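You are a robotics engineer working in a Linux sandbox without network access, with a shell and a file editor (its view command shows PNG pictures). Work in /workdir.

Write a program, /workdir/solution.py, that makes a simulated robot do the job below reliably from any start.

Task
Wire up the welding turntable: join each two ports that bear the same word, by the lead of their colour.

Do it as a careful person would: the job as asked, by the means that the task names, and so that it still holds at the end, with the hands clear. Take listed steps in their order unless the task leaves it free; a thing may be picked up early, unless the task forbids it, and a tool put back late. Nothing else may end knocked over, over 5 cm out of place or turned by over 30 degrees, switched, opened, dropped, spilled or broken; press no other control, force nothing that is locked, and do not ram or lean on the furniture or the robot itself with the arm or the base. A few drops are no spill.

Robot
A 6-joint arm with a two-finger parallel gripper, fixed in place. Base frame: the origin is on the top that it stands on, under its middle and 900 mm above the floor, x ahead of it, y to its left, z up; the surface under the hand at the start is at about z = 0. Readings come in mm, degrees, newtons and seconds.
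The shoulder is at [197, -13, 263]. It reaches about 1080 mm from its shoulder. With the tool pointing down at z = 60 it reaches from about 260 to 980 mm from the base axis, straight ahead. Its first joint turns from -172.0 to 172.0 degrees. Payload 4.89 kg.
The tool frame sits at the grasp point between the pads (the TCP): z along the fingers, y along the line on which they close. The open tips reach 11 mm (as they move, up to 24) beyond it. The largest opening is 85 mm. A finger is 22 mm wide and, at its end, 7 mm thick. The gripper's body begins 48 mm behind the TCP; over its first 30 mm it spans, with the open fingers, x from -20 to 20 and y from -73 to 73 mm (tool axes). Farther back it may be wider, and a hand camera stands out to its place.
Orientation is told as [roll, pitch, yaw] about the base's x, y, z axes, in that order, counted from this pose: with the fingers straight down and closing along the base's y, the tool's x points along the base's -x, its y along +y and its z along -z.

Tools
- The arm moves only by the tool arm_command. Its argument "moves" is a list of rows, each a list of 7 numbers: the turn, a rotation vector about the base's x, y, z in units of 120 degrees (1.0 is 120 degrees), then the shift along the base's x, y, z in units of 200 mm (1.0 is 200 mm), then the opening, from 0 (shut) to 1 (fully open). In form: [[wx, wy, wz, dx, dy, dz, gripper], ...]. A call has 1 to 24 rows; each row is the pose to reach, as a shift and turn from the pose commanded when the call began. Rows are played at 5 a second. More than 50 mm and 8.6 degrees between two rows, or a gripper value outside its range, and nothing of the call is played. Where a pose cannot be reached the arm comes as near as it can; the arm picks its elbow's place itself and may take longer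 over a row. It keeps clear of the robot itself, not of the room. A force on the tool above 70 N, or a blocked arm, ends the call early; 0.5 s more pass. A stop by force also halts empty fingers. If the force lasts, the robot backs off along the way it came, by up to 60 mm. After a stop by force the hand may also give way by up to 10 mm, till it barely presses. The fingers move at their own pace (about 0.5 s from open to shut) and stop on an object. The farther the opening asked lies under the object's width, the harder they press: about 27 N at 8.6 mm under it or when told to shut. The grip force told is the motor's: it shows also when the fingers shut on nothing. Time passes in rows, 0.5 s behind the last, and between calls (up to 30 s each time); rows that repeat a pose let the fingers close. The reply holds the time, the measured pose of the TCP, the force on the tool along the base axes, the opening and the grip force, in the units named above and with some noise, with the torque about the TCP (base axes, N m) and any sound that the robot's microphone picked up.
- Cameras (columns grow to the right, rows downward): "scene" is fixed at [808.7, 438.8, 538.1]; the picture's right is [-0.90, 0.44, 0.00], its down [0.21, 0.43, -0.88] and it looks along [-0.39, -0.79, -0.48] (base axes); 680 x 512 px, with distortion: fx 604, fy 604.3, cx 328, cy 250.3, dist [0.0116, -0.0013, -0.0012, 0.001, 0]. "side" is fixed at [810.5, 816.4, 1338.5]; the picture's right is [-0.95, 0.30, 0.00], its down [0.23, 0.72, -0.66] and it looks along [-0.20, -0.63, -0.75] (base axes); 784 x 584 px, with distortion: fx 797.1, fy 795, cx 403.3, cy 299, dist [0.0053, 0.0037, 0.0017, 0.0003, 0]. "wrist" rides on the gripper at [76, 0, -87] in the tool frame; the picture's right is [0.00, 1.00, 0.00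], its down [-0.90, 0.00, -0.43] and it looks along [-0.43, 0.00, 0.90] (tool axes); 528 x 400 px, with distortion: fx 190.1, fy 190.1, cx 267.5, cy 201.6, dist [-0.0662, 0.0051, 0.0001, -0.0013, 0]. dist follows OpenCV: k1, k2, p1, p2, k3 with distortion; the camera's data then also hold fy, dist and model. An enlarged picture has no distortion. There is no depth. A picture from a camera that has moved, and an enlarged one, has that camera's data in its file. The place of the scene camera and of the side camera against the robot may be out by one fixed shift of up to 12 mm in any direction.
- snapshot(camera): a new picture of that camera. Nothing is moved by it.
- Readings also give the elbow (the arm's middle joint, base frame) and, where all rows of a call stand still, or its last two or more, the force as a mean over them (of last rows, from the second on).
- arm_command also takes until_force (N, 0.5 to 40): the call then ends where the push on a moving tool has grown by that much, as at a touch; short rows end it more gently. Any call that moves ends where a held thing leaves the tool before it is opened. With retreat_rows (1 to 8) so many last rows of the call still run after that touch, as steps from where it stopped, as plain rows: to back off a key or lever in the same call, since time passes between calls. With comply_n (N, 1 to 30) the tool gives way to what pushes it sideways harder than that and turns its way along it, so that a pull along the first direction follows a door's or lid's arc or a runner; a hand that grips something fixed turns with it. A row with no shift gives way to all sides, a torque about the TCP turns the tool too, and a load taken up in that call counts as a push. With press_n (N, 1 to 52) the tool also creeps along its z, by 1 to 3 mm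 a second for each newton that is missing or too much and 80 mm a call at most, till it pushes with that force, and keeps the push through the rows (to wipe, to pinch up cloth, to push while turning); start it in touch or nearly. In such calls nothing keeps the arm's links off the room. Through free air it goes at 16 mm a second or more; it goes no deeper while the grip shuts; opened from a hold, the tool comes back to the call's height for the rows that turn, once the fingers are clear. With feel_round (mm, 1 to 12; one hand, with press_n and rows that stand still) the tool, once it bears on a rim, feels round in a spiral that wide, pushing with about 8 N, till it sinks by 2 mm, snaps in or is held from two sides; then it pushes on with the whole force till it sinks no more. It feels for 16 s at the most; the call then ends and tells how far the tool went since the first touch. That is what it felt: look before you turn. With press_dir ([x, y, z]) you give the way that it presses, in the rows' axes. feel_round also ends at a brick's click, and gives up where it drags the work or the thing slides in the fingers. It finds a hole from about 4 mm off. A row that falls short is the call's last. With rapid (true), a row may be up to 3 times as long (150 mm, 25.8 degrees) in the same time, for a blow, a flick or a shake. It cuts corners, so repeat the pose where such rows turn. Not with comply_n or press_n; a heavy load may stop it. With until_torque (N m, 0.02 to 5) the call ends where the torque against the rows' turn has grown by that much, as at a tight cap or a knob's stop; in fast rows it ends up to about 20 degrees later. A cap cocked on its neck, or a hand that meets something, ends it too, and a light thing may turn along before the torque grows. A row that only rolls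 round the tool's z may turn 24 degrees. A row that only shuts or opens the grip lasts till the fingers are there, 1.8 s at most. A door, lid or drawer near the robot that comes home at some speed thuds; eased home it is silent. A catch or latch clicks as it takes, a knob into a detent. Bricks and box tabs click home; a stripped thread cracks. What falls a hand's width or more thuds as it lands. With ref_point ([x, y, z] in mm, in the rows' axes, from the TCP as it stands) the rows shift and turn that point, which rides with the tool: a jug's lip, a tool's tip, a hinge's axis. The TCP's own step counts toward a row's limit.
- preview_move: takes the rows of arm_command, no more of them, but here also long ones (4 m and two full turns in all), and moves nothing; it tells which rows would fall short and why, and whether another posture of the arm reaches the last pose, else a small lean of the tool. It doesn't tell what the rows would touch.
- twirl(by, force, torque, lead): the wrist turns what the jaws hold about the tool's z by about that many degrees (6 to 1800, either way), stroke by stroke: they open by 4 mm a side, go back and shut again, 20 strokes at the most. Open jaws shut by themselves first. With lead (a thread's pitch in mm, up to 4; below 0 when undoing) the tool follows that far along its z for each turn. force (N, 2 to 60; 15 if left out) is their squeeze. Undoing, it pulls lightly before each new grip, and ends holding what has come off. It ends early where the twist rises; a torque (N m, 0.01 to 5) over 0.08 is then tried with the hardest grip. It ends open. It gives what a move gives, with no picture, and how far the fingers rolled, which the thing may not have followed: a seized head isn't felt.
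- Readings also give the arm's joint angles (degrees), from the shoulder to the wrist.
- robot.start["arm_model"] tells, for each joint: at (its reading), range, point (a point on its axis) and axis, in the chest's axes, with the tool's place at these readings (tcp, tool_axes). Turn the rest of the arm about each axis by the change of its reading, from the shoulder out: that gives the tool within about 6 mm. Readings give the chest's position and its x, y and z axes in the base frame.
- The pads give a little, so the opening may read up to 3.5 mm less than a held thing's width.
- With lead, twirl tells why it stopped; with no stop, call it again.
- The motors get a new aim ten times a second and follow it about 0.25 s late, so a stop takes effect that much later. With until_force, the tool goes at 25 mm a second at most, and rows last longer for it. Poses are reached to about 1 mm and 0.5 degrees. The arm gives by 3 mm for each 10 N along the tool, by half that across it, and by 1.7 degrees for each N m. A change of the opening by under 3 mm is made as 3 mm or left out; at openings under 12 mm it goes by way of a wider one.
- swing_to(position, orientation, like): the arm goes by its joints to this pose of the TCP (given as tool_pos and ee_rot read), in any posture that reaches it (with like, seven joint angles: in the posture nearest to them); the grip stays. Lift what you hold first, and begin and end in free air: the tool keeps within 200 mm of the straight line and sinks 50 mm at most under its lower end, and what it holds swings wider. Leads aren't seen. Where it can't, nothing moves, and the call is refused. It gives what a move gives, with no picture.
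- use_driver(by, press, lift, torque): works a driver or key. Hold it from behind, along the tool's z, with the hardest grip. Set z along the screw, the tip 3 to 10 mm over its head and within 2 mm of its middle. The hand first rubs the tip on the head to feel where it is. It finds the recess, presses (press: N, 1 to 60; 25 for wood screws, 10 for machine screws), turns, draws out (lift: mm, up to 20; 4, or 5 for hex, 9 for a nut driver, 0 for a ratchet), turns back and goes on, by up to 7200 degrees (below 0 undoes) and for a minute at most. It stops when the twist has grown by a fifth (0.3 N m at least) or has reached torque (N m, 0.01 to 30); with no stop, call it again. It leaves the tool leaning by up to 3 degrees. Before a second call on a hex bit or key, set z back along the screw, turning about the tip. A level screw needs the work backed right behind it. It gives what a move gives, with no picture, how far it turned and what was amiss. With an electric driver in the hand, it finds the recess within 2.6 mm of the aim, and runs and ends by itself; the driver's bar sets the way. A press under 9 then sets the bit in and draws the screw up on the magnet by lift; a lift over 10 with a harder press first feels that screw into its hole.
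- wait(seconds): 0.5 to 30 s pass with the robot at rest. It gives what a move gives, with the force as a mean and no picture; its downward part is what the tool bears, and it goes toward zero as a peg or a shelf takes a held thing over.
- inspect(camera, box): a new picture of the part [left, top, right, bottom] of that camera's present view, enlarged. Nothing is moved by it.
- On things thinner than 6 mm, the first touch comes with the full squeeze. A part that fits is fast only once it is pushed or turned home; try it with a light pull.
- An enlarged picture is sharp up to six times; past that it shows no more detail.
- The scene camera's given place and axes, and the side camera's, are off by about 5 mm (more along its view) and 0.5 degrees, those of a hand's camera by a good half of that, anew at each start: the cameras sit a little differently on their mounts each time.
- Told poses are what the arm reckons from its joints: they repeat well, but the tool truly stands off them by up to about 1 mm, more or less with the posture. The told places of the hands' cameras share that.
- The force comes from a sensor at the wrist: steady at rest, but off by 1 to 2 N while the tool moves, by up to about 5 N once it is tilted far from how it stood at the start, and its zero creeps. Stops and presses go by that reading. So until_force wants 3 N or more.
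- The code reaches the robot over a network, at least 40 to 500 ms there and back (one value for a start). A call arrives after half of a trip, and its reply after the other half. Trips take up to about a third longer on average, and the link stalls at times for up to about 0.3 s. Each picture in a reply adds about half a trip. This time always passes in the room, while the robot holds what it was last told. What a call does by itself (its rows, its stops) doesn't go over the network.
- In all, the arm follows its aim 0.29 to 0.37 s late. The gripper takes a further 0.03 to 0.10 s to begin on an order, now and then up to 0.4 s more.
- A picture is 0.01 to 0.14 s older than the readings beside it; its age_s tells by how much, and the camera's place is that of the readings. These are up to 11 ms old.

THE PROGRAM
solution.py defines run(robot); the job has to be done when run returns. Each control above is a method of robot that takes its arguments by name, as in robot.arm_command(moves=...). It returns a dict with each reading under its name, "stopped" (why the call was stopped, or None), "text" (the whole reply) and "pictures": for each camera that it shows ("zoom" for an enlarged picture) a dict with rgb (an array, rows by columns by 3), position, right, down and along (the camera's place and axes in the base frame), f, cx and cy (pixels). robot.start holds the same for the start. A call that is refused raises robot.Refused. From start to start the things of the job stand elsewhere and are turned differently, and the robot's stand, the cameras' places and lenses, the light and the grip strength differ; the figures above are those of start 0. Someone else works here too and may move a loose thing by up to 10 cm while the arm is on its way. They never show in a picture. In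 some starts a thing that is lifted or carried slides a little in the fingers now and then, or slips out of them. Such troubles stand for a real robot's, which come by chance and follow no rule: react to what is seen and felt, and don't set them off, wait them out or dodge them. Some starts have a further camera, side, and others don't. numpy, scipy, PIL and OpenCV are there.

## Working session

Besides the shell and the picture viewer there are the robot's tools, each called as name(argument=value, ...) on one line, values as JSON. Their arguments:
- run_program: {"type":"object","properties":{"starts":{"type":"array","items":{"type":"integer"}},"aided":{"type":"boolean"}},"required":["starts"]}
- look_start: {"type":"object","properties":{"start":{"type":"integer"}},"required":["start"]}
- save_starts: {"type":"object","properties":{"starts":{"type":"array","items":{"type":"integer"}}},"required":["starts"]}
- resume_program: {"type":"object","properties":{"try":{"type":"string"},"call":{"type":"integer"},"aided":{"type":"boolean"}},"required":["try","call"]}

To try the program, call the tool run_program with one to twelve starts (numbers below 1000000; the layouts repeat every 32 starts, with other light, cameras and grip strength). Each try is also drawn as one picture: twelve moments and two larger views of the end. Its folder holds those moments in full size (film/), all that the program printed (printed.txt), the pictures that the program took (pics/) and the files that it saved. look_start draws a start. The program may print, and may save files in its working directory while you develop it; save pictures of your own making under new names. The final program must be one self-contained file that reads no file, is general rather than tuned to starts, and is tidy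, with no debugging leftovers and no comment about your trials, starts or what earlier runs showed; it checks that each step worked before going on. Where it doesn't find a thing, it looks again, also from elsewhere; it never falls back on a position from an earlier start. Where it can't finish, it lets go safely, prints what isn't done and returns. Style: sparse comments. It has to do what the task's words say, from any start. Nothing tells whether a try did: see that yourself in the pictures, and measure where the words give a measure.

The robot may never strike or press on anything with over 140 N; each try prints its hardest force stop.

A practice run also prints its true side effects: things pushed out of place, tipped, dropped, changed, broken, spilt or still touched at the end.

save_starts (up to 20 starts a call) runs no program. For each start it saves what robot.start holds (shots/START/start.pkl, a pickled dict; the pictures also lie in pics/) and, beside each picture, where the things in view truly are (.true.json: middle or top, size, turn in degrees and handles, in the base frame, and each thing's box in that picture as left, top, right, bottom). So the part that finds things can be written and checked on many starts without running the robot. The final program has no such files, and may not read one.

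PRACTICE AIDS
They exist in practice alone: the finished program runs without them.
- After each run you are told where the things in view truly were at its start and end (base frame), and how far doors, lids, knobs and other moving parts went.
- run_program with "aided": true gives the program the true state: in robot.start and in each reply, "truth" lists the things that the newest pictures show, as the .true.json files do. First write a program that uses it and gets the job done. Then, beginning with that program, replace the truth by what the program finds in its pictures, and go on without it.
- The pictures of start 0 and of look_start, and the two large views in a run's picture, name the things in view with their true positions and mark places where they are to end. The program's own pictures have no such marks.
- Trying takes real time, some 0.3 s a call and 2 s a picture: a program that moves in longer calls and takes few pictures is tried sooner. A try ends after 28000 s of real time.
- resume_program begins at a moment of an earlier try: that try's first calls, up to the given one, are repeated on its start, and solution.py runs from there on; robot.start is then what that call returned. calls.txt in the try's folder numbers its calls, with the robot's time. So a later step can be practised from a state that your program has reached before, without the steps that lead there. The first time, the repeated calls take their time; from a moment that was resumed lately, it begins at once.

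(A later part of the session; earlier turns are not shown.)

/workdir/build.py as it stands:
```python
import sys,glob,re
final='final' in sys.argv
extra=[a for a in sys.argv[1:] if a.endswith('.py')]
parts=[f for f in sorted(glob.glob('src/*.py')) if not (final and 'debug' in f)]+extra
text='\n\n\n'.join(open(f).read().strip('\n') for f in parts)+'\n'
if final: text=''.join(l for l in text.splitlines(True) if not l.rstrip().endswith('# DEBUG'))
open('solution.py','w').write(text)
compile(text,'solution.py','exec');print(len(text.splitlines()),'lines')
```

View /workdir/pics/m.jpg

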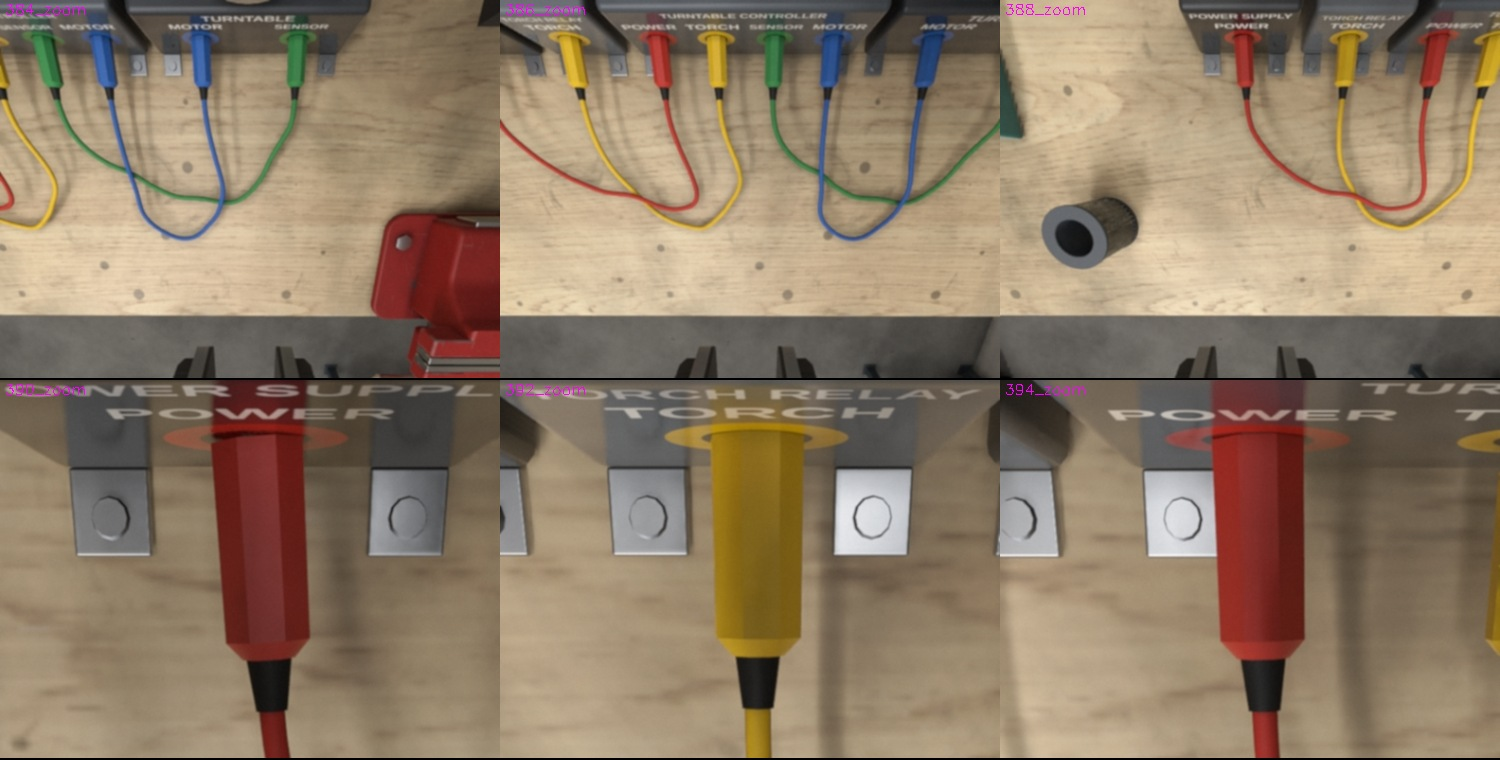

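run_program(starts=[1280,1281,1282,1284,1285,1286,1287,1289,1290,1291,1292,1293])

```text
start 1280: the program ran to its end; ended at 667 s after 309 calls; force stops 0; side effects: none; picture: runs/040_start1280/film.png
truly, at the start (base frame, mm): red lead middle [565.0, -138.0, 3.0]; red plug middle [690.0, -265.0, 7.0], turned -135.0 degrees; red plug middle [439.0, -11.0, 7.0], turned -135.0 degrees; yellow lead middle [495.0, -250.0, 3.0]; yellow plug middle [645.0, -365.0, 7.0], turned -127.0 degrees; yellow plug middle [345.0, -135.0, 7.0], turned -127.0 degrees; blue lead middle [547.0, -41.0, 3.0]; blue plug middle [688.0, -167.0, 7.0], turned -132.0 degrees; blue plug middle [405.0, 84.0, 7.0], turned -132.0 degrees; green lead middle [608.0, -231.0, 3.0]; green plug middle [743.0, -364.0, 7.0], turned -134.0 degrees; green plug middle [473.0, -99.0, 7.0], turned -134.0 degrees; hammer middle [198.0, -368.0, 16.0], turned -45.0 degrees; fresh filter middle [837.0, -436.0, 43.0], turned 135.0 degrees
truly, at the end (base frame, mm): red lead middle [633.0, -301.0, 28.0]; red plug middle [630.0, -425.0, 40.0], turned 136.0 degrees; red plug middle [516.0, -312.0, 40.0], turned -45.0 degrees; yellow lead middle [587.0, -250.0, 25.0]; yellow plug middle [561.0, -371.0, 40.0], turned 136.0 degrees; yellow plug middle [475.0, -286.0, 40.0], turned -45.0 degrees; blue lead middle [450.0, -110.0, 28.0]; blue plug middle [407.0, -218.0, 40.0], turned 135.0 degrees; blue plug middle [349.0, -160.0, 40.0], turned -44.0 degrees; green lead middle [428.0, -110.0, 28.0]; green plug middle [441.0, -252.0, 40.0], turned 135.0 degrees; green plug middle [293.0, -103.0, 40.0], turned -45.0 degrees; vice jaw middle [333.0, 220.0, 70.0], slid to 0.0 (shut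 0.0, open 80.0); vice screw bar middle [385.0, 272.0, 46.0], turned to -0.0 degrees (shut 0.0, open 200.0); right workbench drawer middle [372.0, -82.0, -122.0], slid to 0.0 (shut 0.0, open 415.0)
truly, parts that move: right workbench drawer slides from 0 (shut) to 415 (open) mm: 0 at the start, 0 to 0 on the way, 0 at the end; left workbench drawer slides from 0 (shut) to 415 (open) mm: 0 at the start, 0 to 0 on the way, 0 at the end; vice jaw slides from 0 (shut) to 80 (open) mm: 0 at the start, 0 to 0 on the way, 0 at the end; vice screw bar turns from 0 (shut) to 200 (open) degrees: -0 at the start, -0 to -0 on the way, -0 at the end
setbacks {'g0': 1} presses 0 gaps -0.10486917255478101 0.11992784048547694

start 1281: the program ran to its end; ended at 748 s after 335 calls; force stops 0; side effects: none; picture: runs/040_start1281/film.png
truly, at the start (base frame, mm): red lead middle [498.0, -68.0, 3.0]; red plug middle [623.0, -195.0, 7.0], turned -136.0 degrees; red plug middle [372.0, 60.0, 7.0], turned -136.0 degrees; yellow lead middle [478.0, -220.0, 3.0]; yellow plug middle [621.0, -343.0, 7.0], turned -131.0 degrees; yellow plug middle [335.0, -96.0, 7.0], turned -131.0 degrees; blue lead middle [594.0, -76.0, 3.0]; blue plug middle [728.0, -210.0, 7.0], turned -135.0 degrees; blue plug middle [460.0, 57.0, 7.0], turned -135.0 degrees; green lead middle [573.0, -203.0, 3.0]; green plug middle [709.0, -334.0, 7.0], turned -134.0 degrees; green plug middle [437.0, -71.0, 7.0], turned -134.0 degrees; vice screw bar middle [385.0, 272.0, 46.0], turned to -0.0 degrees (shut 0.0, open 200.0); vice jaw middle [332.0, 219.0, 70.0], slid to 0.0 (shut 0.0, open 80.0)
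truly, at the end (base frame, mm): red lead middle [632.0, -301.0, 29.0]; red plug middle [629.0, -426.0, 40.0], turned 136.0 degrees; red plug middle [516.0, -312.0, 40.0], turned -45.0 degrees; yellow lead middle [587.0, -250.0, 25.0]; yellow plug middle [561.0, -371.0, 40.0], turned 136.0 degrees; yellow plug middle [475.0, -286.0, 40.0], turned -45.0 degrees; blue lead middle [449.0, -110.0, 28.0]; blue plug middle [407.0, -218.0, 40.0], turned 135.0 degrees; blue plug middle [349.0, -160.0, 40.0], turned -44.0 degrees; green lead middle [428.0, -110.0, 28.0]; green plug middle [441.0, -252.0, 40.0], turned 135.0 degrees; green plug middle [292.0, -103.0, 40.0], turned -44.0 degrees; vice jaw middle [332.0, 219.0, 70.0], slid to 0.0 (shut 0.0, open 80.0); vice screw bar middle [385.0, 272.0, 46.0], turned to -0.0 degrees (shut 0.0, open 200.0); right workbench drawer middle [371.0, -83.0, -122.0], slid to 0.0 (shut 0.0, open 415.0)
truly, parts that move: vice screw bar turns from 0 (shut) to 200 (open) degrees: -0 at the start, -0 to -0 on the way, -0 at the end; vice jaw slides from 0 (shut) to 80 (open) mm: 0 at the start, 0 to 0 on the way, 0 at the end; right workbench drawer slides from 0 (shut) to 415 (open) mm: 0 at the start, 0 to 0 on the way, 0 at the end; left workbench drawer slides from 0 (shut) to 415 (open) mm: 0 at the start, 0 to 0 on the way, 0 at the end
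setbacks {'r0': 1, 'g0': 1} presses 0 gaps -0.28820218383526464 0.10066232539632361

start 1282: the program ran to its end; ended at 813 s after 340 calls; force stops 0; side effects: none; picture: runs/040_start1282/film.png
truly, at the start (base frame, mm): red lead middle [511.0, -56.0, 3.0]; red plug middle [627.0, -191.0, 7.0], turned -139.0 degrees; red plug middle [395.0, 80.0, 7.0], turned -139.0 degrees; yellow lead middle [466.0, -225.0, 3.0]; yellow plug middle [586.0, -371.0, 7.0], turned -141.0 degrees; yellow plug middle [346.0, -79.0, 7.0], turned -141.0 degrees; blue lead middle [644.0, -160.0, 3.0]; blue plug middle [758.0, -312.0, 7.0], turned -143.0 degrees; blue plug middle [531.0, -9.0, 7.0], turned -143.0 degrees; green lead middle [544.0, -168.0, 3.0]; green plug middle [665.0, -313.0, 7.0], turned -140.0 degrees; green plug middle [422.0, -23.0, 7.0], turned -140.0 degrees; vice jaw middle [333.0, 220.0, 70.0], slid to 0.0 (shut 0.0, open 80.0); vice screw bar middle [385.0, 272.0, 46.0], turned to -0.0 degrees (shut 0.0, open 200.0)
truly, at the end (base frame, mm): red lead middle [633.0, -300.0, 31.0]; red plug middle [630.0, -425.0, 40.0], turned 136.0 degrees; red plug middle [516.0, -312.0, 40.0], turned -45.0 degrees; yellow lead middle [592.0, -255.0, 27.0]; yellow plug middle [561.0, -371.0, 40.0], turned 135.0 degrees; yellow plug middle [475.0, -286.0, 40.0], turned 135.0 degrees; blue lead middle [449.0, -109.0, 28.0]; blue plug middle [407.0, -218.0, 40.0], turned 135.0 degrees; blue plug middle [349.0, -160.0, 40.0], turned -45.0 degrees; green lead middle [429.0, -110.0, 28.0]; green plug middle [441.0, -252.0, 40.0], turned 135.0 degrees; green plug middle [293.0, -103.0, 40.0], turned -45.0 degrees; vice jaw middle [333.0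, 220.0, 70.0], slid to 0.0 (shut 0.0, open 80.0); vice screw bar middle [385.0, 272.0, 46.0], turned to -0.0 degrees (shut 0.0, open 200.0); right workbench drawer middle [372.0, -82.0, -122.0], slid to 0.0 (shut 0.0, open 415.0)
truly, parts that move: vice jaw slides from 0 (shut) to 80 (open) mm: 0 at the start, 0 to 0 on the way, 0 at the end; vice screw bar turns from 0 (shut) to 200 (open) degrees: -0 at the start, -0 to -0 on the way, -0 at the end; right workbench drawer slides from 0 (shut) to 415 (open) mm: 0 at the start, 0 to 0 on the way, 0 at the end; left workbench drawer slides from 0 (shut) to 415 (open) mm: 0 at the start, 0 to 0 on the way, 0 at the end
setbacks {'r0': 1, 'y0': 2} presses 0 gaps -0.34867959707142715 0.10184943388003481

start 1284: the program ran to its end; ended at 883 s after 378 calls; force stops 0; side effects: none; picture: runs/040_start1284/film.png
truly, at the start (base frame, mm): red lead middle [518.0, -87.0, 3.0]; red plug middle [646.0, -212.0, 7.0], turned -134.0 degrees; red plug middle [391.0, 38.0, 7.0], turned -134.0 degrees; yellow lead middle [489.0, -233.0, 3.0]; yellow plug middle [604.0, -384.0, 7.0], turned -143.0 degrees; yellow plug middle [375.0, -83.0, 7.0], turned -143.0 degrees; blue lead middle [622.0, -158.0, 3.0]; blue plug middle [751.0, -296.0, 7.0], turned -137.0 degrees; blue plug middle [492.0, -20.0, 7.0], turned -137.0 degrees; green lead middle [581.0, -238.0, 3.0]; green plug middle [687.0, -395.0, 7.0], turned -146.0 degrees; green plug middle [475.0, -82.0, 7.0], turned -146.0 degrees; vice screw bar middle [385.0, 272.0, 46.0], turned to -0.0 degrees (shut 0.0, open 200.0); vice jaw middle [332.0, 219.0, 70.0], slid to 0.0 (shut 0.0, open 80.0)
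truly, at the end (base frame, mm): red lead middle [634.0, -302.0, 31.0]; red plug middle [629.0, -426.0, 40.0], turned -48.0 degrees; red plug middle [516.0, -313.0, 40.0], turned -45.0 degrees; yellow lead middle [595.0, -259.0, 30.0]; yellow plug middle [560.0, -371.0, 40.0], turned 135.0 degrees; yellow plug middle [475.0, -286.0, 40.0], turned 136.0 degrees; blue lead middle [449.0, -110.0, 27.0]; blue plug middle [407.0, -218.0, 40.0], turned 136.0 degrees; blue plug middle [349.0, -160.0, 40.0], turned -44.0 degrees; green lead middle [428.0, -110.0, 27.0]; green plug middle [441.0, -252.0, 40.0], turned 136.0 degrees; green plug middle [292.0, -103.0, 40.0], turned -45.0 degrees; vice jaw middle [332.0, 219.0, 70.0], slid to 0.0 (shut 0.0, open 80.0); vice screw bar middle [385.0, 272.0, 46.0], turned to -0.0 degrees (shut 0.0, open 200.0); right workbench drawer middle [371.0, -83.0, -122.0], slid to 0.0 (shut 0.0, open 415.0)
truly, parts that move: vice screw bar turns from 0 (shut) to 200 (open) degrees: -0 at the start, -0 to -0 on the way, -0 at the end; vice jaw slides from 0 (shut) to 80 (open) mm: 0 at the start, 0 to 0 on the way, 0 at the end; right workbench drawer slides from 0 (shut) to 415 (open) mm: 0 at the start, 0 to 0 on the way, 0 at the end; left workbench drawer slides from 0 (shut) to 415 (open) mm: 0 at the start, 0 to 0 on the way, 0 at the end
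setbacks {'r0': 1, 'r1': 1, 'y0': 2, 'y1': 1} presses 0 gaps -0.2624734744623083 0.07132265800713412

start 1285: the program ran to its end; ended at 761 s after 310 calls; force stops 0; side effects: none; picture: runs/040_start1285/film.png
truly, at the start (base frame, mm): red lead middle [555.0, 312.0, 3.0]; red plug middle [734.0, 303.0, 7.0], turned -93.0 degrees; red plug middle [377.0, 321.0, 7.0], turned -93.0 degrees; yellow lead middle [439.0, 189.0, 3.0]; yellow plug middle [626.0, 209.0, 7.0], turned -84.0 degrees; yellow plug middle [251.0, 169.0, 7.0], turned -84.0 degrees; blue lead middle [411.0, 344.0, 3.0]; blue plug middle [600.0, 346.0, 7.0], turned -90.0 degrees; blue plug middle [222.0, 342.0, 7.0], turned -90.0 degrees; green lead middle [481.0, 271.0, 3.0]; green plug middle [670.0, 258.0, 7.0], turned -94.0 degrees; green plug middle [293.0, 285.0, 7.0], turned -94.0 degrees; fresh filter middle [850.0, 283.0, 43.0], turned 180.0 degrees
truly, at the end (base frame, mm): red lead middle [611.0, 234.0, 28.0]; red plug middle [696.0, 144.0, 40.0], turned -179.0 degrees; red plug middle [536.0, 144.0, 40.0], turned 0.0 degrees; yellow lead middle [542.0, 238.0, 25.0]; yellow plug middle [609.0, 134.0, 40.0], turned -180.0 degrees; yellow plug middle [488.0, 134.0, 40.0], turned 0.0 degrees; blue lead middle [346.0, 240.0, 28.0]; blue plug middle [392.0, 134.0, 40.0], turned 180.0 degrees; blue plug middle [310.0, 134.0, 40.0], turned 1.0 degrees; green lead middle [331.0, 225.0, 28.0]; green plug middle [440.0, 134.0, 40.0], turned -179.0 degrees; green plug middle [230.0, 134.0, 40.0], turned 0.0 degrees; vice jaw middle [30.0, 390.0, 70.0], slid to 0.0 (shut 0.0, open 80.0); vice screw bar middle [30.0, 465.0, 46.0], turned to -0.0 degrees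 (shut 0.0, open 200.0); right workbench drawer middle [271.0, 205.0, -122.0], slid to 0.0 (shut 0.0, open 415.0)
truly, parts that move: right workbench drawer slides from 0 (shut) to 415 (open) mm: 0 at the start, 0 to 0 on the way, 0 at the end; left workbench drawer slides from 0 (shut) to 415 (open) mm: 0 at the start, 0 to 0 on the way, 0 at the end; vice jaw slides from 0 (shut) to 80 (open) mm: 0 at the start, 0 to 0 on the way, 0 at the end; vice screw bar turns from 0 (shut) to 200 (open) degrees: -0 at the start, -0 to -0 on the way, -0 at the end
setbacks {'g0': 1} presses 0 gaps -0.19044809535069096 0.052184385092402086

start 1286: the program ran to its end; ended at 799 s after 325 calls; force stops 0; side effects: none; picture: runs/040_start1286/film.png
truly, at the start (base frame, mm): red lead middle [454.0, -127.0, 3.0]; red plug middle [573.0, -260.0, 7.0], turned -138.0 degrees; red plug middle [335.0, 6.0, 7.0], turned -138.0 degrees; yellow lead middle [472.0, -220.0, 3.0]; yellow plug middle [614.0, -345.0, 7.0], turned -131.0 degrees; yellow plug middle [330.0, -95.0, 7.0], turned -131.0 degrees; blue lead middle [591.0, -85.0, 3.0]; blue plug middle [716.0, -227.0, 7.0], turned -139.0 degrees; blue plug middle [466.0, 56.0, 7.0], turned -139.0 degrees; green lead middle [595.0, -248.0, 3.0]; green plug middle [709.0, -399.0, 7.0], turned -143.0 degrees; green plug middle [482.0, -97.0, 7.0], turned -143.0 degrees; vice jaw middle [332.0, 219.0, 70.0], slid to 0.0 (shut 0.0, open 80.0); vice screw bar middle [385.0, 272.0, 46.0], turned to -0.0 degrees (shut 0.0, open 200.0)
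truly, at the end (base frame, mm): red lead middle [632.0, -301.0, 28.0]; red plug middle [629.0, -426.0, 40.0], turned 136.0 degrees; red plug middle [516.0, -313.0, 40.0], turned -45.0 degrees; yellow lead middle [587.0, -250.0, 25.0]; yellow plug middle [561.0, -372.0, 40.0], turned 136.0 degrees; yellow plug middle [475.0, -286.0, 40.0], turned -45.0 degrees; blue lead middle [449.0, -110.0, 28.0]; blue plug middle [407.0, -218.0, 40.0], turned 134.0 degrees; blue plug middle [349.0, -160.0, 40.0], turned -45.0 degrees; green lead middle [428.0, -110.0, 28.0]; green plug middle [441.0, -252.0, 40.0], turned 135.0 degrees; green plug middle [292.0, -104.0, 40.0], turned -45.0 degrees; vice jaw middle [332.0, 219.0, 70.0], slid to 0.0 (shut 0.0, open 80.0); vice screw bar middle [385.0, 272.0, 46.0], turned to -0.0 degrees (shut 0.0, open 200.0); right workbench drawer middle [371.0, -83.0, -122.0], slid to 0.0 (shut 0.0, open 415.0)
truly, parts that move: vice jaw slides from 0 (shut) to 80 (open) mm: 0 at the start, 0 to 0 on the way, 0 at the end; vice screw bar turns from 0 (shut) to 200 (open) degrees: -0 at the start, -0 to -0 on the way, -0 at the end; right workbench drawer slides from 0 (shut) to 415 (open) mm: 0 at the start, 0 to 0 on the way, 0 at the end; left workbench drawer slides from 0 (shut) to 415 (open) mm: 0 at the start, 0 to 0 on the way, 0 at the end
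setbacks {'r0': 1, 'g0': 1} presses 0 gaps -0.30585134286492344 0.16859609013884214

start 1287: the program ran to its end; ended at 762 s after 336 calls; force stops 0; side effects: none; picture: runs/040_start1287/film.png
truly, at the start (base frame, mm): red lead middle [655.0, -205.0, 3.0]; red plug middle [773.0, -338.0, 7.0], turned -138.0 degrees; red plug middle [536.0, -71.0, 7.0], turned -138.0 degrees; yellow lead middle [441.0, -144.0, 3.0]; yellow plug middle [538.0, -306.0, 7.0], turned -149.0 degrees; yellow plug middle [344.0, 19.0, 7.0], turned -149.0 degrees; blue lead middle [620.0, -131.0, 3.0]; blue plug middle [755.0, -263.0, 7.0], turned -134.0 degrees; blue plug middle [485.0, 2.0, 7.0], turned -134.0 degrees; green lead middle [581.0, -247.0, 3.0]; green plug middle [702.0, -392.0, 7.0], turned -140.0 degrees; green plug middle [459.0, -103.0, 7.0], turned -140.0 degrees; vice jaw middle [333.0, 220.0, 70.0], slid to 0.0 (shut 0.0, open 80.0); vice screw bar middle [385.0, 272.0, 46.0], turned to -0.0 degrees (shut 0.0, open 200.0)
truly, at the end (base frame, mm): red lead middle [633.0, -301.0, 28.0]; red plug middle [630.0, -425.0, 40.0], turned 136.0 degrees; red plug middle [516.0, -312.0, 40.0], turned -45.0 degrees; yellow lead middle [587.0, -250.0, 25.0]; yellow plug middle [561.0, -371.0, 40.0], turned 135.0 degrees; yellow plug middle [475.0, -285.0, 40.0], turned -44.0 degrees; blue lead middle [450.0, -110.0, 27.0]; blue plug middle [407.0, -218.0, 40.0], turned 135.0 degrees; blue plug middle [349.0, -160.0, 40.0], turned -45.0 degrees; green lead middle [428.0, -110.0, 28.0]; green plug middle [441.0, -252.0, 40.0], turned 136.0 degrees; green plug middle [293.0, -103.0, 40.0], turned -45.0 degrees; vice jaw middle [333.0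, 220.0, 70.0], slid to 0.0 (shut 0.0, open 80.0); vice screw bar middle [385.0, 272.0, 46.0], turned to -0.0 degrees (shut 0.0, open 200.0); right workbench drawer middle [372.0, -82.0, -122.0], slid to 0.0 (shut 0.0, open 415.0)
truly, parts that move: vice jaw slides from 0 (shut) to 80 (open) mm: 0 at the start, 0 to 0 on the way, 0 at the end; vice screw bar turns from 0 (shut) to 200 (open) degrees: -0 at the start, -0 to -0 on the way, -0 at the end; right workbench drawer slides from 0 (shut) to 415 (open) mm: 0 at the start, 0 to 0 on the way, 0 at the end; left workbench drawer slides from 0 (shut) to 415 (open) mm: 0 at the start, 0 to 0 on the way, 0 at the end
setbacks {'y0': 1, 'y1': 1} presses 0 gaps -0.14837609794848006 0.377792109820546

start 1289: the program ran to its end; ended at 911 s after 377 calls; force stops 0; side effects: none; picture: runs/040_start1289/film.png
truly, at the start (base frame, mm): red lead middle [575.0, -146.0, 3.0]; red plug middle [701.0, -273.0, 7.0], turned -135.0 degrees; red plug middle [449.0, -20.0, 7.0], turned -135.0 degrees; yellow lead middle [470.0, -198.0, 3.0]; yellow plug middle [593.0, -342.0, 7.0], turned -139.0 degrees; yellow plug middle [347.0, -55.0, 7.0], turned -139.0 degrees; blue lead middle [567.0, -47.0, 3.0]; blue plug middle [696.0, -185.0, 7.0], turned -137.0 degrees; blue plug middle [438.0, 91.0, 7.0], turned -137.0 degrees; green lead middle [519.0, -284.0, 3.0]; green plug middle [659.0, -411.0, 7.0], turned -132.0 degrees; green plug middle [379.0, -157.0, 7.0], turned -132.0 degrees; fresh filter middle [837.0, -436.0, 43.0], turned 135.0 degrees
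truly, at the end (base frame, mm): red lead middle [633.0, -301.0, 29.0]; red plug middle [630.0, -425.0, 40.0], turned 135.0 degrees; red plug middle [516.0, -312.0, 40.0], turned -45.0 degrees; yellow lead middle [590.0, -252.0, 24.0]; yellow plug middle [561.0, -371.0, 40.0], turned 136.0 degrees; yellow plug middle [475.0, -286.0, 40.0], turned -44.0 degrees; blue lead middle [450.0, -109.0, 30.0]; blue plug middle [407.0, -218.0, 40.0], turned 135.0 degrees; blue plug middle [349.0, -160.0, 40.0], turned -44.0 degrees; green lead middle [434.0, -115.0, 29.0]; green plug middle [441.0, -252.0, 40.0], turned 134.0 degrees; green plug middle [293.0, -103.0, 40.0], turned 135.0 degrees; vice jaw middle [333.0, 220.0, 70.0], slid to 0.0 (shut 0.0, open 80.0); vice screw bar middle [385.0, 272.0, 46.0], turned to -0.0 degrees (shut 0.0, open 200.0); right workbench drawer middle [372.0, -82.0, -122.0], slid to 0.0 (shut 0.0, open 415.0)
truly, parts that move: right workbench drawer slides from 0 (shut) to 415 (open) mm: 0 at the start, 0 to 0 on the way, 0 at the end; left workbench drawer slides from 0 (shut) to 415 (open) mm: 0 at the start, 0 to 0 on the way, 0 at the end; vice jaw slides from 0 (shut) to 80 (open) mm: 0 at the start, 0 to 0 on the way, 0 at the end; vice screw bar turns from 0 (shut) to 200 (open) degrees: -0 at the start, -0 to -0 on the way, -0 at the end
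setbacks {'y1': 1, 'g0': 1, 'g1': 3} presses 0 gaps -0.17676972244863687 0.2549395581061872

start 1290: the program ran to its end; ended at 755 s after 325 calls; force stops 0; side effects: none; picture: runs/040_start1290/film.png
truly, at the start (base frame, mm): red lead middle [657.0, -199.0, 3.0]; red plug middle [790.0, -319.0, 7.0], turned -132.0 degrees; red plug middle [524.0, -79.0, 7.0], turned -132.0 degrees; yellow lead middle [431.0, -153.0, 5.0]; yellow plug middle [579.0, -270.0, 8.0], turned -136.0 degrees; yellow plug middle [282.0, -37.0, 7.0], turned -128.0 degrees; blue lead middle [557.0, -66.0, 3.0]; blue plug middle [700.0, -189.0, 7.0], turned -131.0 degrees; blue plug middle [414.0, 58.0, 7.0], turned -131.0 degrees; green lead middle [529.0, -240.0, 3.0]; green plug middle [627.0, -402.0, 7.0], turned -149.0 degrees; green plug middle [431.0, -79.0, 7.0], turned -149.0 degrees; vice jaw middle [333.0, 220.0, 70.0], slid to 0.0 (shut 0.0, open 80.0)
truly, at the end (base frame, mm): red lead middle [633.0, -301.0, 28.0]; red plug middle [630.0, -425.0, 40.0], turned 136.0 degrees; red plug middle [516.0, -312.0, 40.0], turned -44.0 degrees; yellow lead middle [587.0, -250.0, 25.0]; yellow plug middle [561.0, -371.0, 40.0], turned 135.0 degrees; yellow plug middle [475.0, -286.0, 40.0], turned -44.0 degrees; blue lead middle [450.0, -110.0, 27.0]; blue plug middle [407.0, -218.0, 40.0], turned 136.0 degrees; blue plug middle [349.0, -160.0, 40.0], turned -44.0 degrees; green lead middle [428.0, -110.0, 27.0]; green plug middle [441.0, -252.0, 40.0], turned 135.0 degrees; green plug middle [293.0, -103.0, 40.0], turned -45.0 degrees; vice jaw middle [333.0, 220.0, 70.0], slid to 0.0 (shut 0.0, open 80.0); vice screw bar middle [385.0, 272.0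, 46.0], turned to -0.0 degrees (shut 0.0, open 200.0); right workbench drawer middle [372.0, -82.0, -122.0], slid to 0.0 (shut 0.0, open 415.0)
truly, parts that move: vice jaw slides from 0 (shut) to 80 (open) mm: 0 at the start, 0 to 0 on the way, 0 at the end; right workbench drawer slides from 0 (shut) to 415 (open) mm: 0 at the start, 0 to 0 on the way, 0 at the end; left workbench drawer slides from 0 (shut) to 415 (open) mm: 0 at the start, 0 to 0 on the way, 0 at the end; vice screw bar turns from 0 (shut) to 200 (open) degrees: -0 at the start, -0 to -0 on the way, -0 at the end
setbacks {'y1': 1, 'g0': 1} presses 0 gaps -0.10064368789268041 0.06398962272836384

start 1291: the program ran to its end; ended at 740 s after 329 calls; force stops 0; side effects: none; picture: runs/040_start1291/film.png
truly, at the start (base frame, mm): red lead middle [560.0, 291.0, 3.0]; red plug middle [739.0, 283.0, 7.0], turned -93.0 degrees; red plug middle [382.0, 299.0, 7.0], turned -93.0 degrees; yellow lead middle [559.0, 209.0, 3.0]; yellow plug middle [748.0, 214.0, 7.0], turned -88.0 degrees; yellow plug middle [370.0, 204.0, 7.0], turned -88.0 degrees; blue lead middle [385.0, 356.0, 3.0]; blue plug middle [574.0, 349.0, 7.0], turned -92.0 degrees; blue plug middle [196.0, 364.0, 7.0], turned -92.0 degrees; green lead middle [365.0, 224.0, 3.0]; green plug middle [548.0, 270.0, 7.0], turned -76.0 degrees; green plug middle [181.0, 178.0, 7.0], turned -76.0 degrees; vice jaw middle [30.0, 390.0, 70.0], slid to 0.0 (shut 0.0, open 80.0); vice screw bar middle [30.0, 465.0, 46.0], turned to -0.0 degrees (shut 0.0, open 200.0)
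truly, at the end (base frame, mm): red lead middle [610.0, 234.0, 29.0]; red plug middle [696.0, 144.0, 40.0], turned -179.0 degrees; red plug middle [536.0, 144.0, 40.0], turned 0.0 degrees; yellow lead middle [543.0, 238.0, 25.0]; yellow plug middle [609.0, 134.0, 40.0], turned -180.0 degrees; yellow plug middle [488.0, 134.0, 40.0], turned 0.0 degrees; blue lead middle [346.0, 240.0, 28.0]; blue plug middle [392.0, 134.0, 40.0], turned 179.0 degrees; blue plug middle [310.0, 134.0, 40.0], turned 0.0 degrees; green lead middle [330.0, 225.0, 27.0]; green plug middle [440.0, 134.0, 40.0], turned -180.0 degrees; green plug middle [230.0, 134.0, 40.0], turned 0.0 degrees; vice jaw middle [30.0, 390.0, 70.0], slid to 0.0 (shut 0.0, open 80.0); vice screw bar middle [30.0, 465.0, 46.0], turned to -0.0 degrees (shut 0.0, open 200.0); right workbench drawer middle [271.0, 205.0, -122.0], slid to 0.0 (shut 0.0, open 415.0)
truly, parts that move: vice jaw slides from 0 (shut) to 80 (open) mm: 0 at the start, 0 to 0 on the way, 0 at the end; vice screw bar turns from 0 (shut) to 200 (open) degrees: -0 at the start, -0 to -0 on the way, -0 at the end; right workbench drawer slides from 0 (shut) to 415 (open) mm: 0 at the start, 0 to 0 on the way, 0 at the end; left workbench drawer slides from 0 (shut) to 415 (open) mm: 0 at the start, 0 to 0 on the way, 0 at the end
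setbacks {'g0': 1, 'g1': 1} presses 0 gaps -0.10923744764217215 0.04288283079517302

start 1292: the program ran to its end; ended at 751 s after 326 calls; force stops 0; side effects: none; picture: runs/040_start1292/film.png
truly, at the start (base frame, mm): red lead middle [559.0, 318.0, 3.0]; red plug middle [733.0, 361.0, 7.0], turned -79.0 degrees; red plug middle [383.0, 287.0, 7.0], turned -88.0 degrees; yellow lead middle [479.0, 186.0, 3.0]; yellow plug middle [668.0, 175.0, 7.0], turned -93.0 degrees; yellow plug middle [290.0, 197.0, 7.0], turned -93.0 degrees; blue lead middle [402.0, 334.0, 3.0]; blue plug middle [591.0, 338.0, 7.0], turned -87.0 degrees; blue plug middle [213.0, 335.0, 7.0], turned -91.0 degrees; green lead middle [369.0, 249.0, 3.0]; green plug middle [558.0, 251.0, 7.0], turned -89.0 degrees; green plug middle [180.0, 247.0, 7.0], turned -89.0 degrees
truly, at the end (base frame, mm): red lead middle [610.0, 235.0, 28.0]; red plug middle [696.0, 144.0, 40.0], turned -179.0 degrees; red plug middle [536.0, 144.0, 40.0], turned 0.0 degrees; yellow lead middle [541.0, 238.0, 25.0]; yellow plug middle [609.0, 134.0, 40.0], turned -180.0 degrees; yellow plug middle [488.0, 134.0, 40.0], turned 0.0 degrees; blue lead middle [346.0, 240.0, 28.0]; blue plug middle [392.0, 134.0, 40.0], turned 180.0 degrees; blue plug middle [310.0, 134.0, 40.0], turned 1.0 degrees; green lead middle [330.0, 225.0, 27.0]; green plug middle [440.0, 134.0, 40.0], turned -180.0 degrees; green plug middle [230.0, 134.0, 40.0], turned 0.0 degrees; vice jaw middle [30.0, 390.0, 70.0], slid to 0.0 (shut 0.0, open 80.0); right workbench drawer middle [271.0, 205.0, -122.0], slid to 0.0 (shut 0.0, open 415.0)
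truly, parts that move: right workbench drawer slides from 0 (shut) to 415 (open) mm: 0 at the start, 0 to 0 on the way, 0 at the end; left workbench drawer slides from 0 (shut) to 415 (open) mm: 0 at the start, 0 to 0 on the way, 0 at the end; vice jaw slides from 0 (shut) to 80 (open) mm: 0 at the start, 0 to 0 on the way, 0 at the end; vice screw bar turns from 0 (shut) to 200 (open) degrees: -0 at the start, -0 to -0 on the way, -0 at the end
setbacks {'y0': 1, 'g0': 1} presses 0 gaps -0.079615354580831 0.18560033009458546

start 1293: the program ran to its end; ended at 888 s after 362 calls; force stops 0; side effects: none; picture: runs/040_start1293/film.png
truly, at the start (base frame, mm): red lead middle [493.0, -53.0, 3.0]; red plug middle [621.0, -179.0, 7.0], turned -135.0 degrees; red plug middle [366.0, 73.0, 7.0], turned -135.0 degrees; yellow lead middle [560.0, -285.0, 3.0]; yellow plug middle [678.0, -433.0, 7.0], turned -141.0 degrees; yellow plug middle [442.0, -137.0, 7.0], turned -141.0 degrees; blue lead middle [611.0, -140.0, 3.0]; blue plug middle [747.0, -270.0, 7.0], turned -133.0 degrees; blue plug middle [482.0, -1.0, 7.0], turned -141.0 degrees; green lead middle [406.0, -153.0, 3.0]; green plug middle [512.0, -309.0, 8.0], turned -143.0 degrees; green plug middle [299.0, 3.0, 7.0], turned -146.0 degrees; hammer middle [198.0, -368.0, 16.0], turned -45.0 degrees
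truly, at the end (base frame, mm): red lead middle [633.0, -301.0, 28.0]; red plug middle [630.0, -425.0, 40.0], turned 136.0 degrees; red plug middle [516.0, -312.0, 40.0], turned -44.0 degrees; yellow lead middle [587.0, -250.0, 25.0]; yellow plug middle [561.0, -371.0, 40.0], turned 135.0 degrees; yellow plug middle [475.0, -286.0, 40.0], turned -45.0 degrees; blue lead middle [446.0, -106.0, 28.0]; blue plug middle [407.0, -218.0, 40.0], turned 135.0 degrees; blue plug middle [349.0, -160.0, 40.0], turned -44.0 degrees; green lead middle [428.0, -109.0, 27.0]; green plug middle [441.0, -252.0, 40.0], turned 135.0 degrees; green plug middle [293.0, -103.0, 40.0], turned -45.0 degrees; vice jaw middle [333.0, 220.0, 70.0], slid to 0.0 (shut 0.0, open 80.0); vice screw bar middle [385.0, 272.0, 46.0], turned to -0.0 degrees (shut 0.0, open 200.0); right workbench drawer middle [372.0, -82.0, -122.0], slid to 0.0 (shut 0.0, open 415.0)
truly, parts that move: right workbench drawer slides from 0 (shut) to 415 (open) mm: 0 at the start, 0 to 0 on the way, 0 at the end; vice jaw slides from 0 (shut) to 80 (open) mm: 0 at the start, 0 to 0 on the way, 0 at the end; vice screw bar turns from 0 (shut) to 200 (open) degrees: -0 at the start, -0 to -0 on the way, -0 at the end; left workbench drawer slides from 0 (shut) to 415 (open) mm: 0 at the start, 0 to 0 on the way, 0 at the end
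setbacks {'y0': 1, 'y1': 1, 'b0': 1} presses 0 gaps -0.24089595829950522 0.11215228822100168
```

```bash
cd /workdir; cp -r src src_v9; for s in 1280 1281 1282 1284 1285 1286 1287 1289 1290 1291 1292 1293; do echo -n "$s: "; ./sb.sh 040 $s | grep -o "HOOKED\|THUD\|POP\|FORCE\|LOST\|nosnap\|held?[0-9.]*\|poor[0-9.]*" | tr '\n' ' '; echo; done; python3 build.py final; grep -c 'trace\|DEBUG' solution.py; awk 'length>100' solution.py; python3 -m pyflakes solution.py 2>/dev/null; grep -n "#" solution.py
```

```text
1280: 
1281: 
1282: 
1284: 
1285: 
1286: 
1287: 
1289: 
1290: 
1291: 
1292: 
1293: 
1611 lines
0
31:# Geometry
81:# Pictures
255:# The plug's pose from its edges
328:    # The front face mirrors the bench and may show little colour.
380:# What lies on the bench
606:# The arm
789:# Finding the ports
889:# Choosing a grasp
983:        # Plugs that lie side by side leave room for a finger only between their pins.
1039:# Choosing the order of the leads
1054:    # A cord that is pushed instead of pulled throws its other plug about.
1074:        # Other things being equal, inner leads go first.
1082:# Handling one plug
1177:            # A shallow hold is enough to move the plug to a better place.
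1266:                # A cord that is held far from its plug can only pull it.
1432:# The job
```

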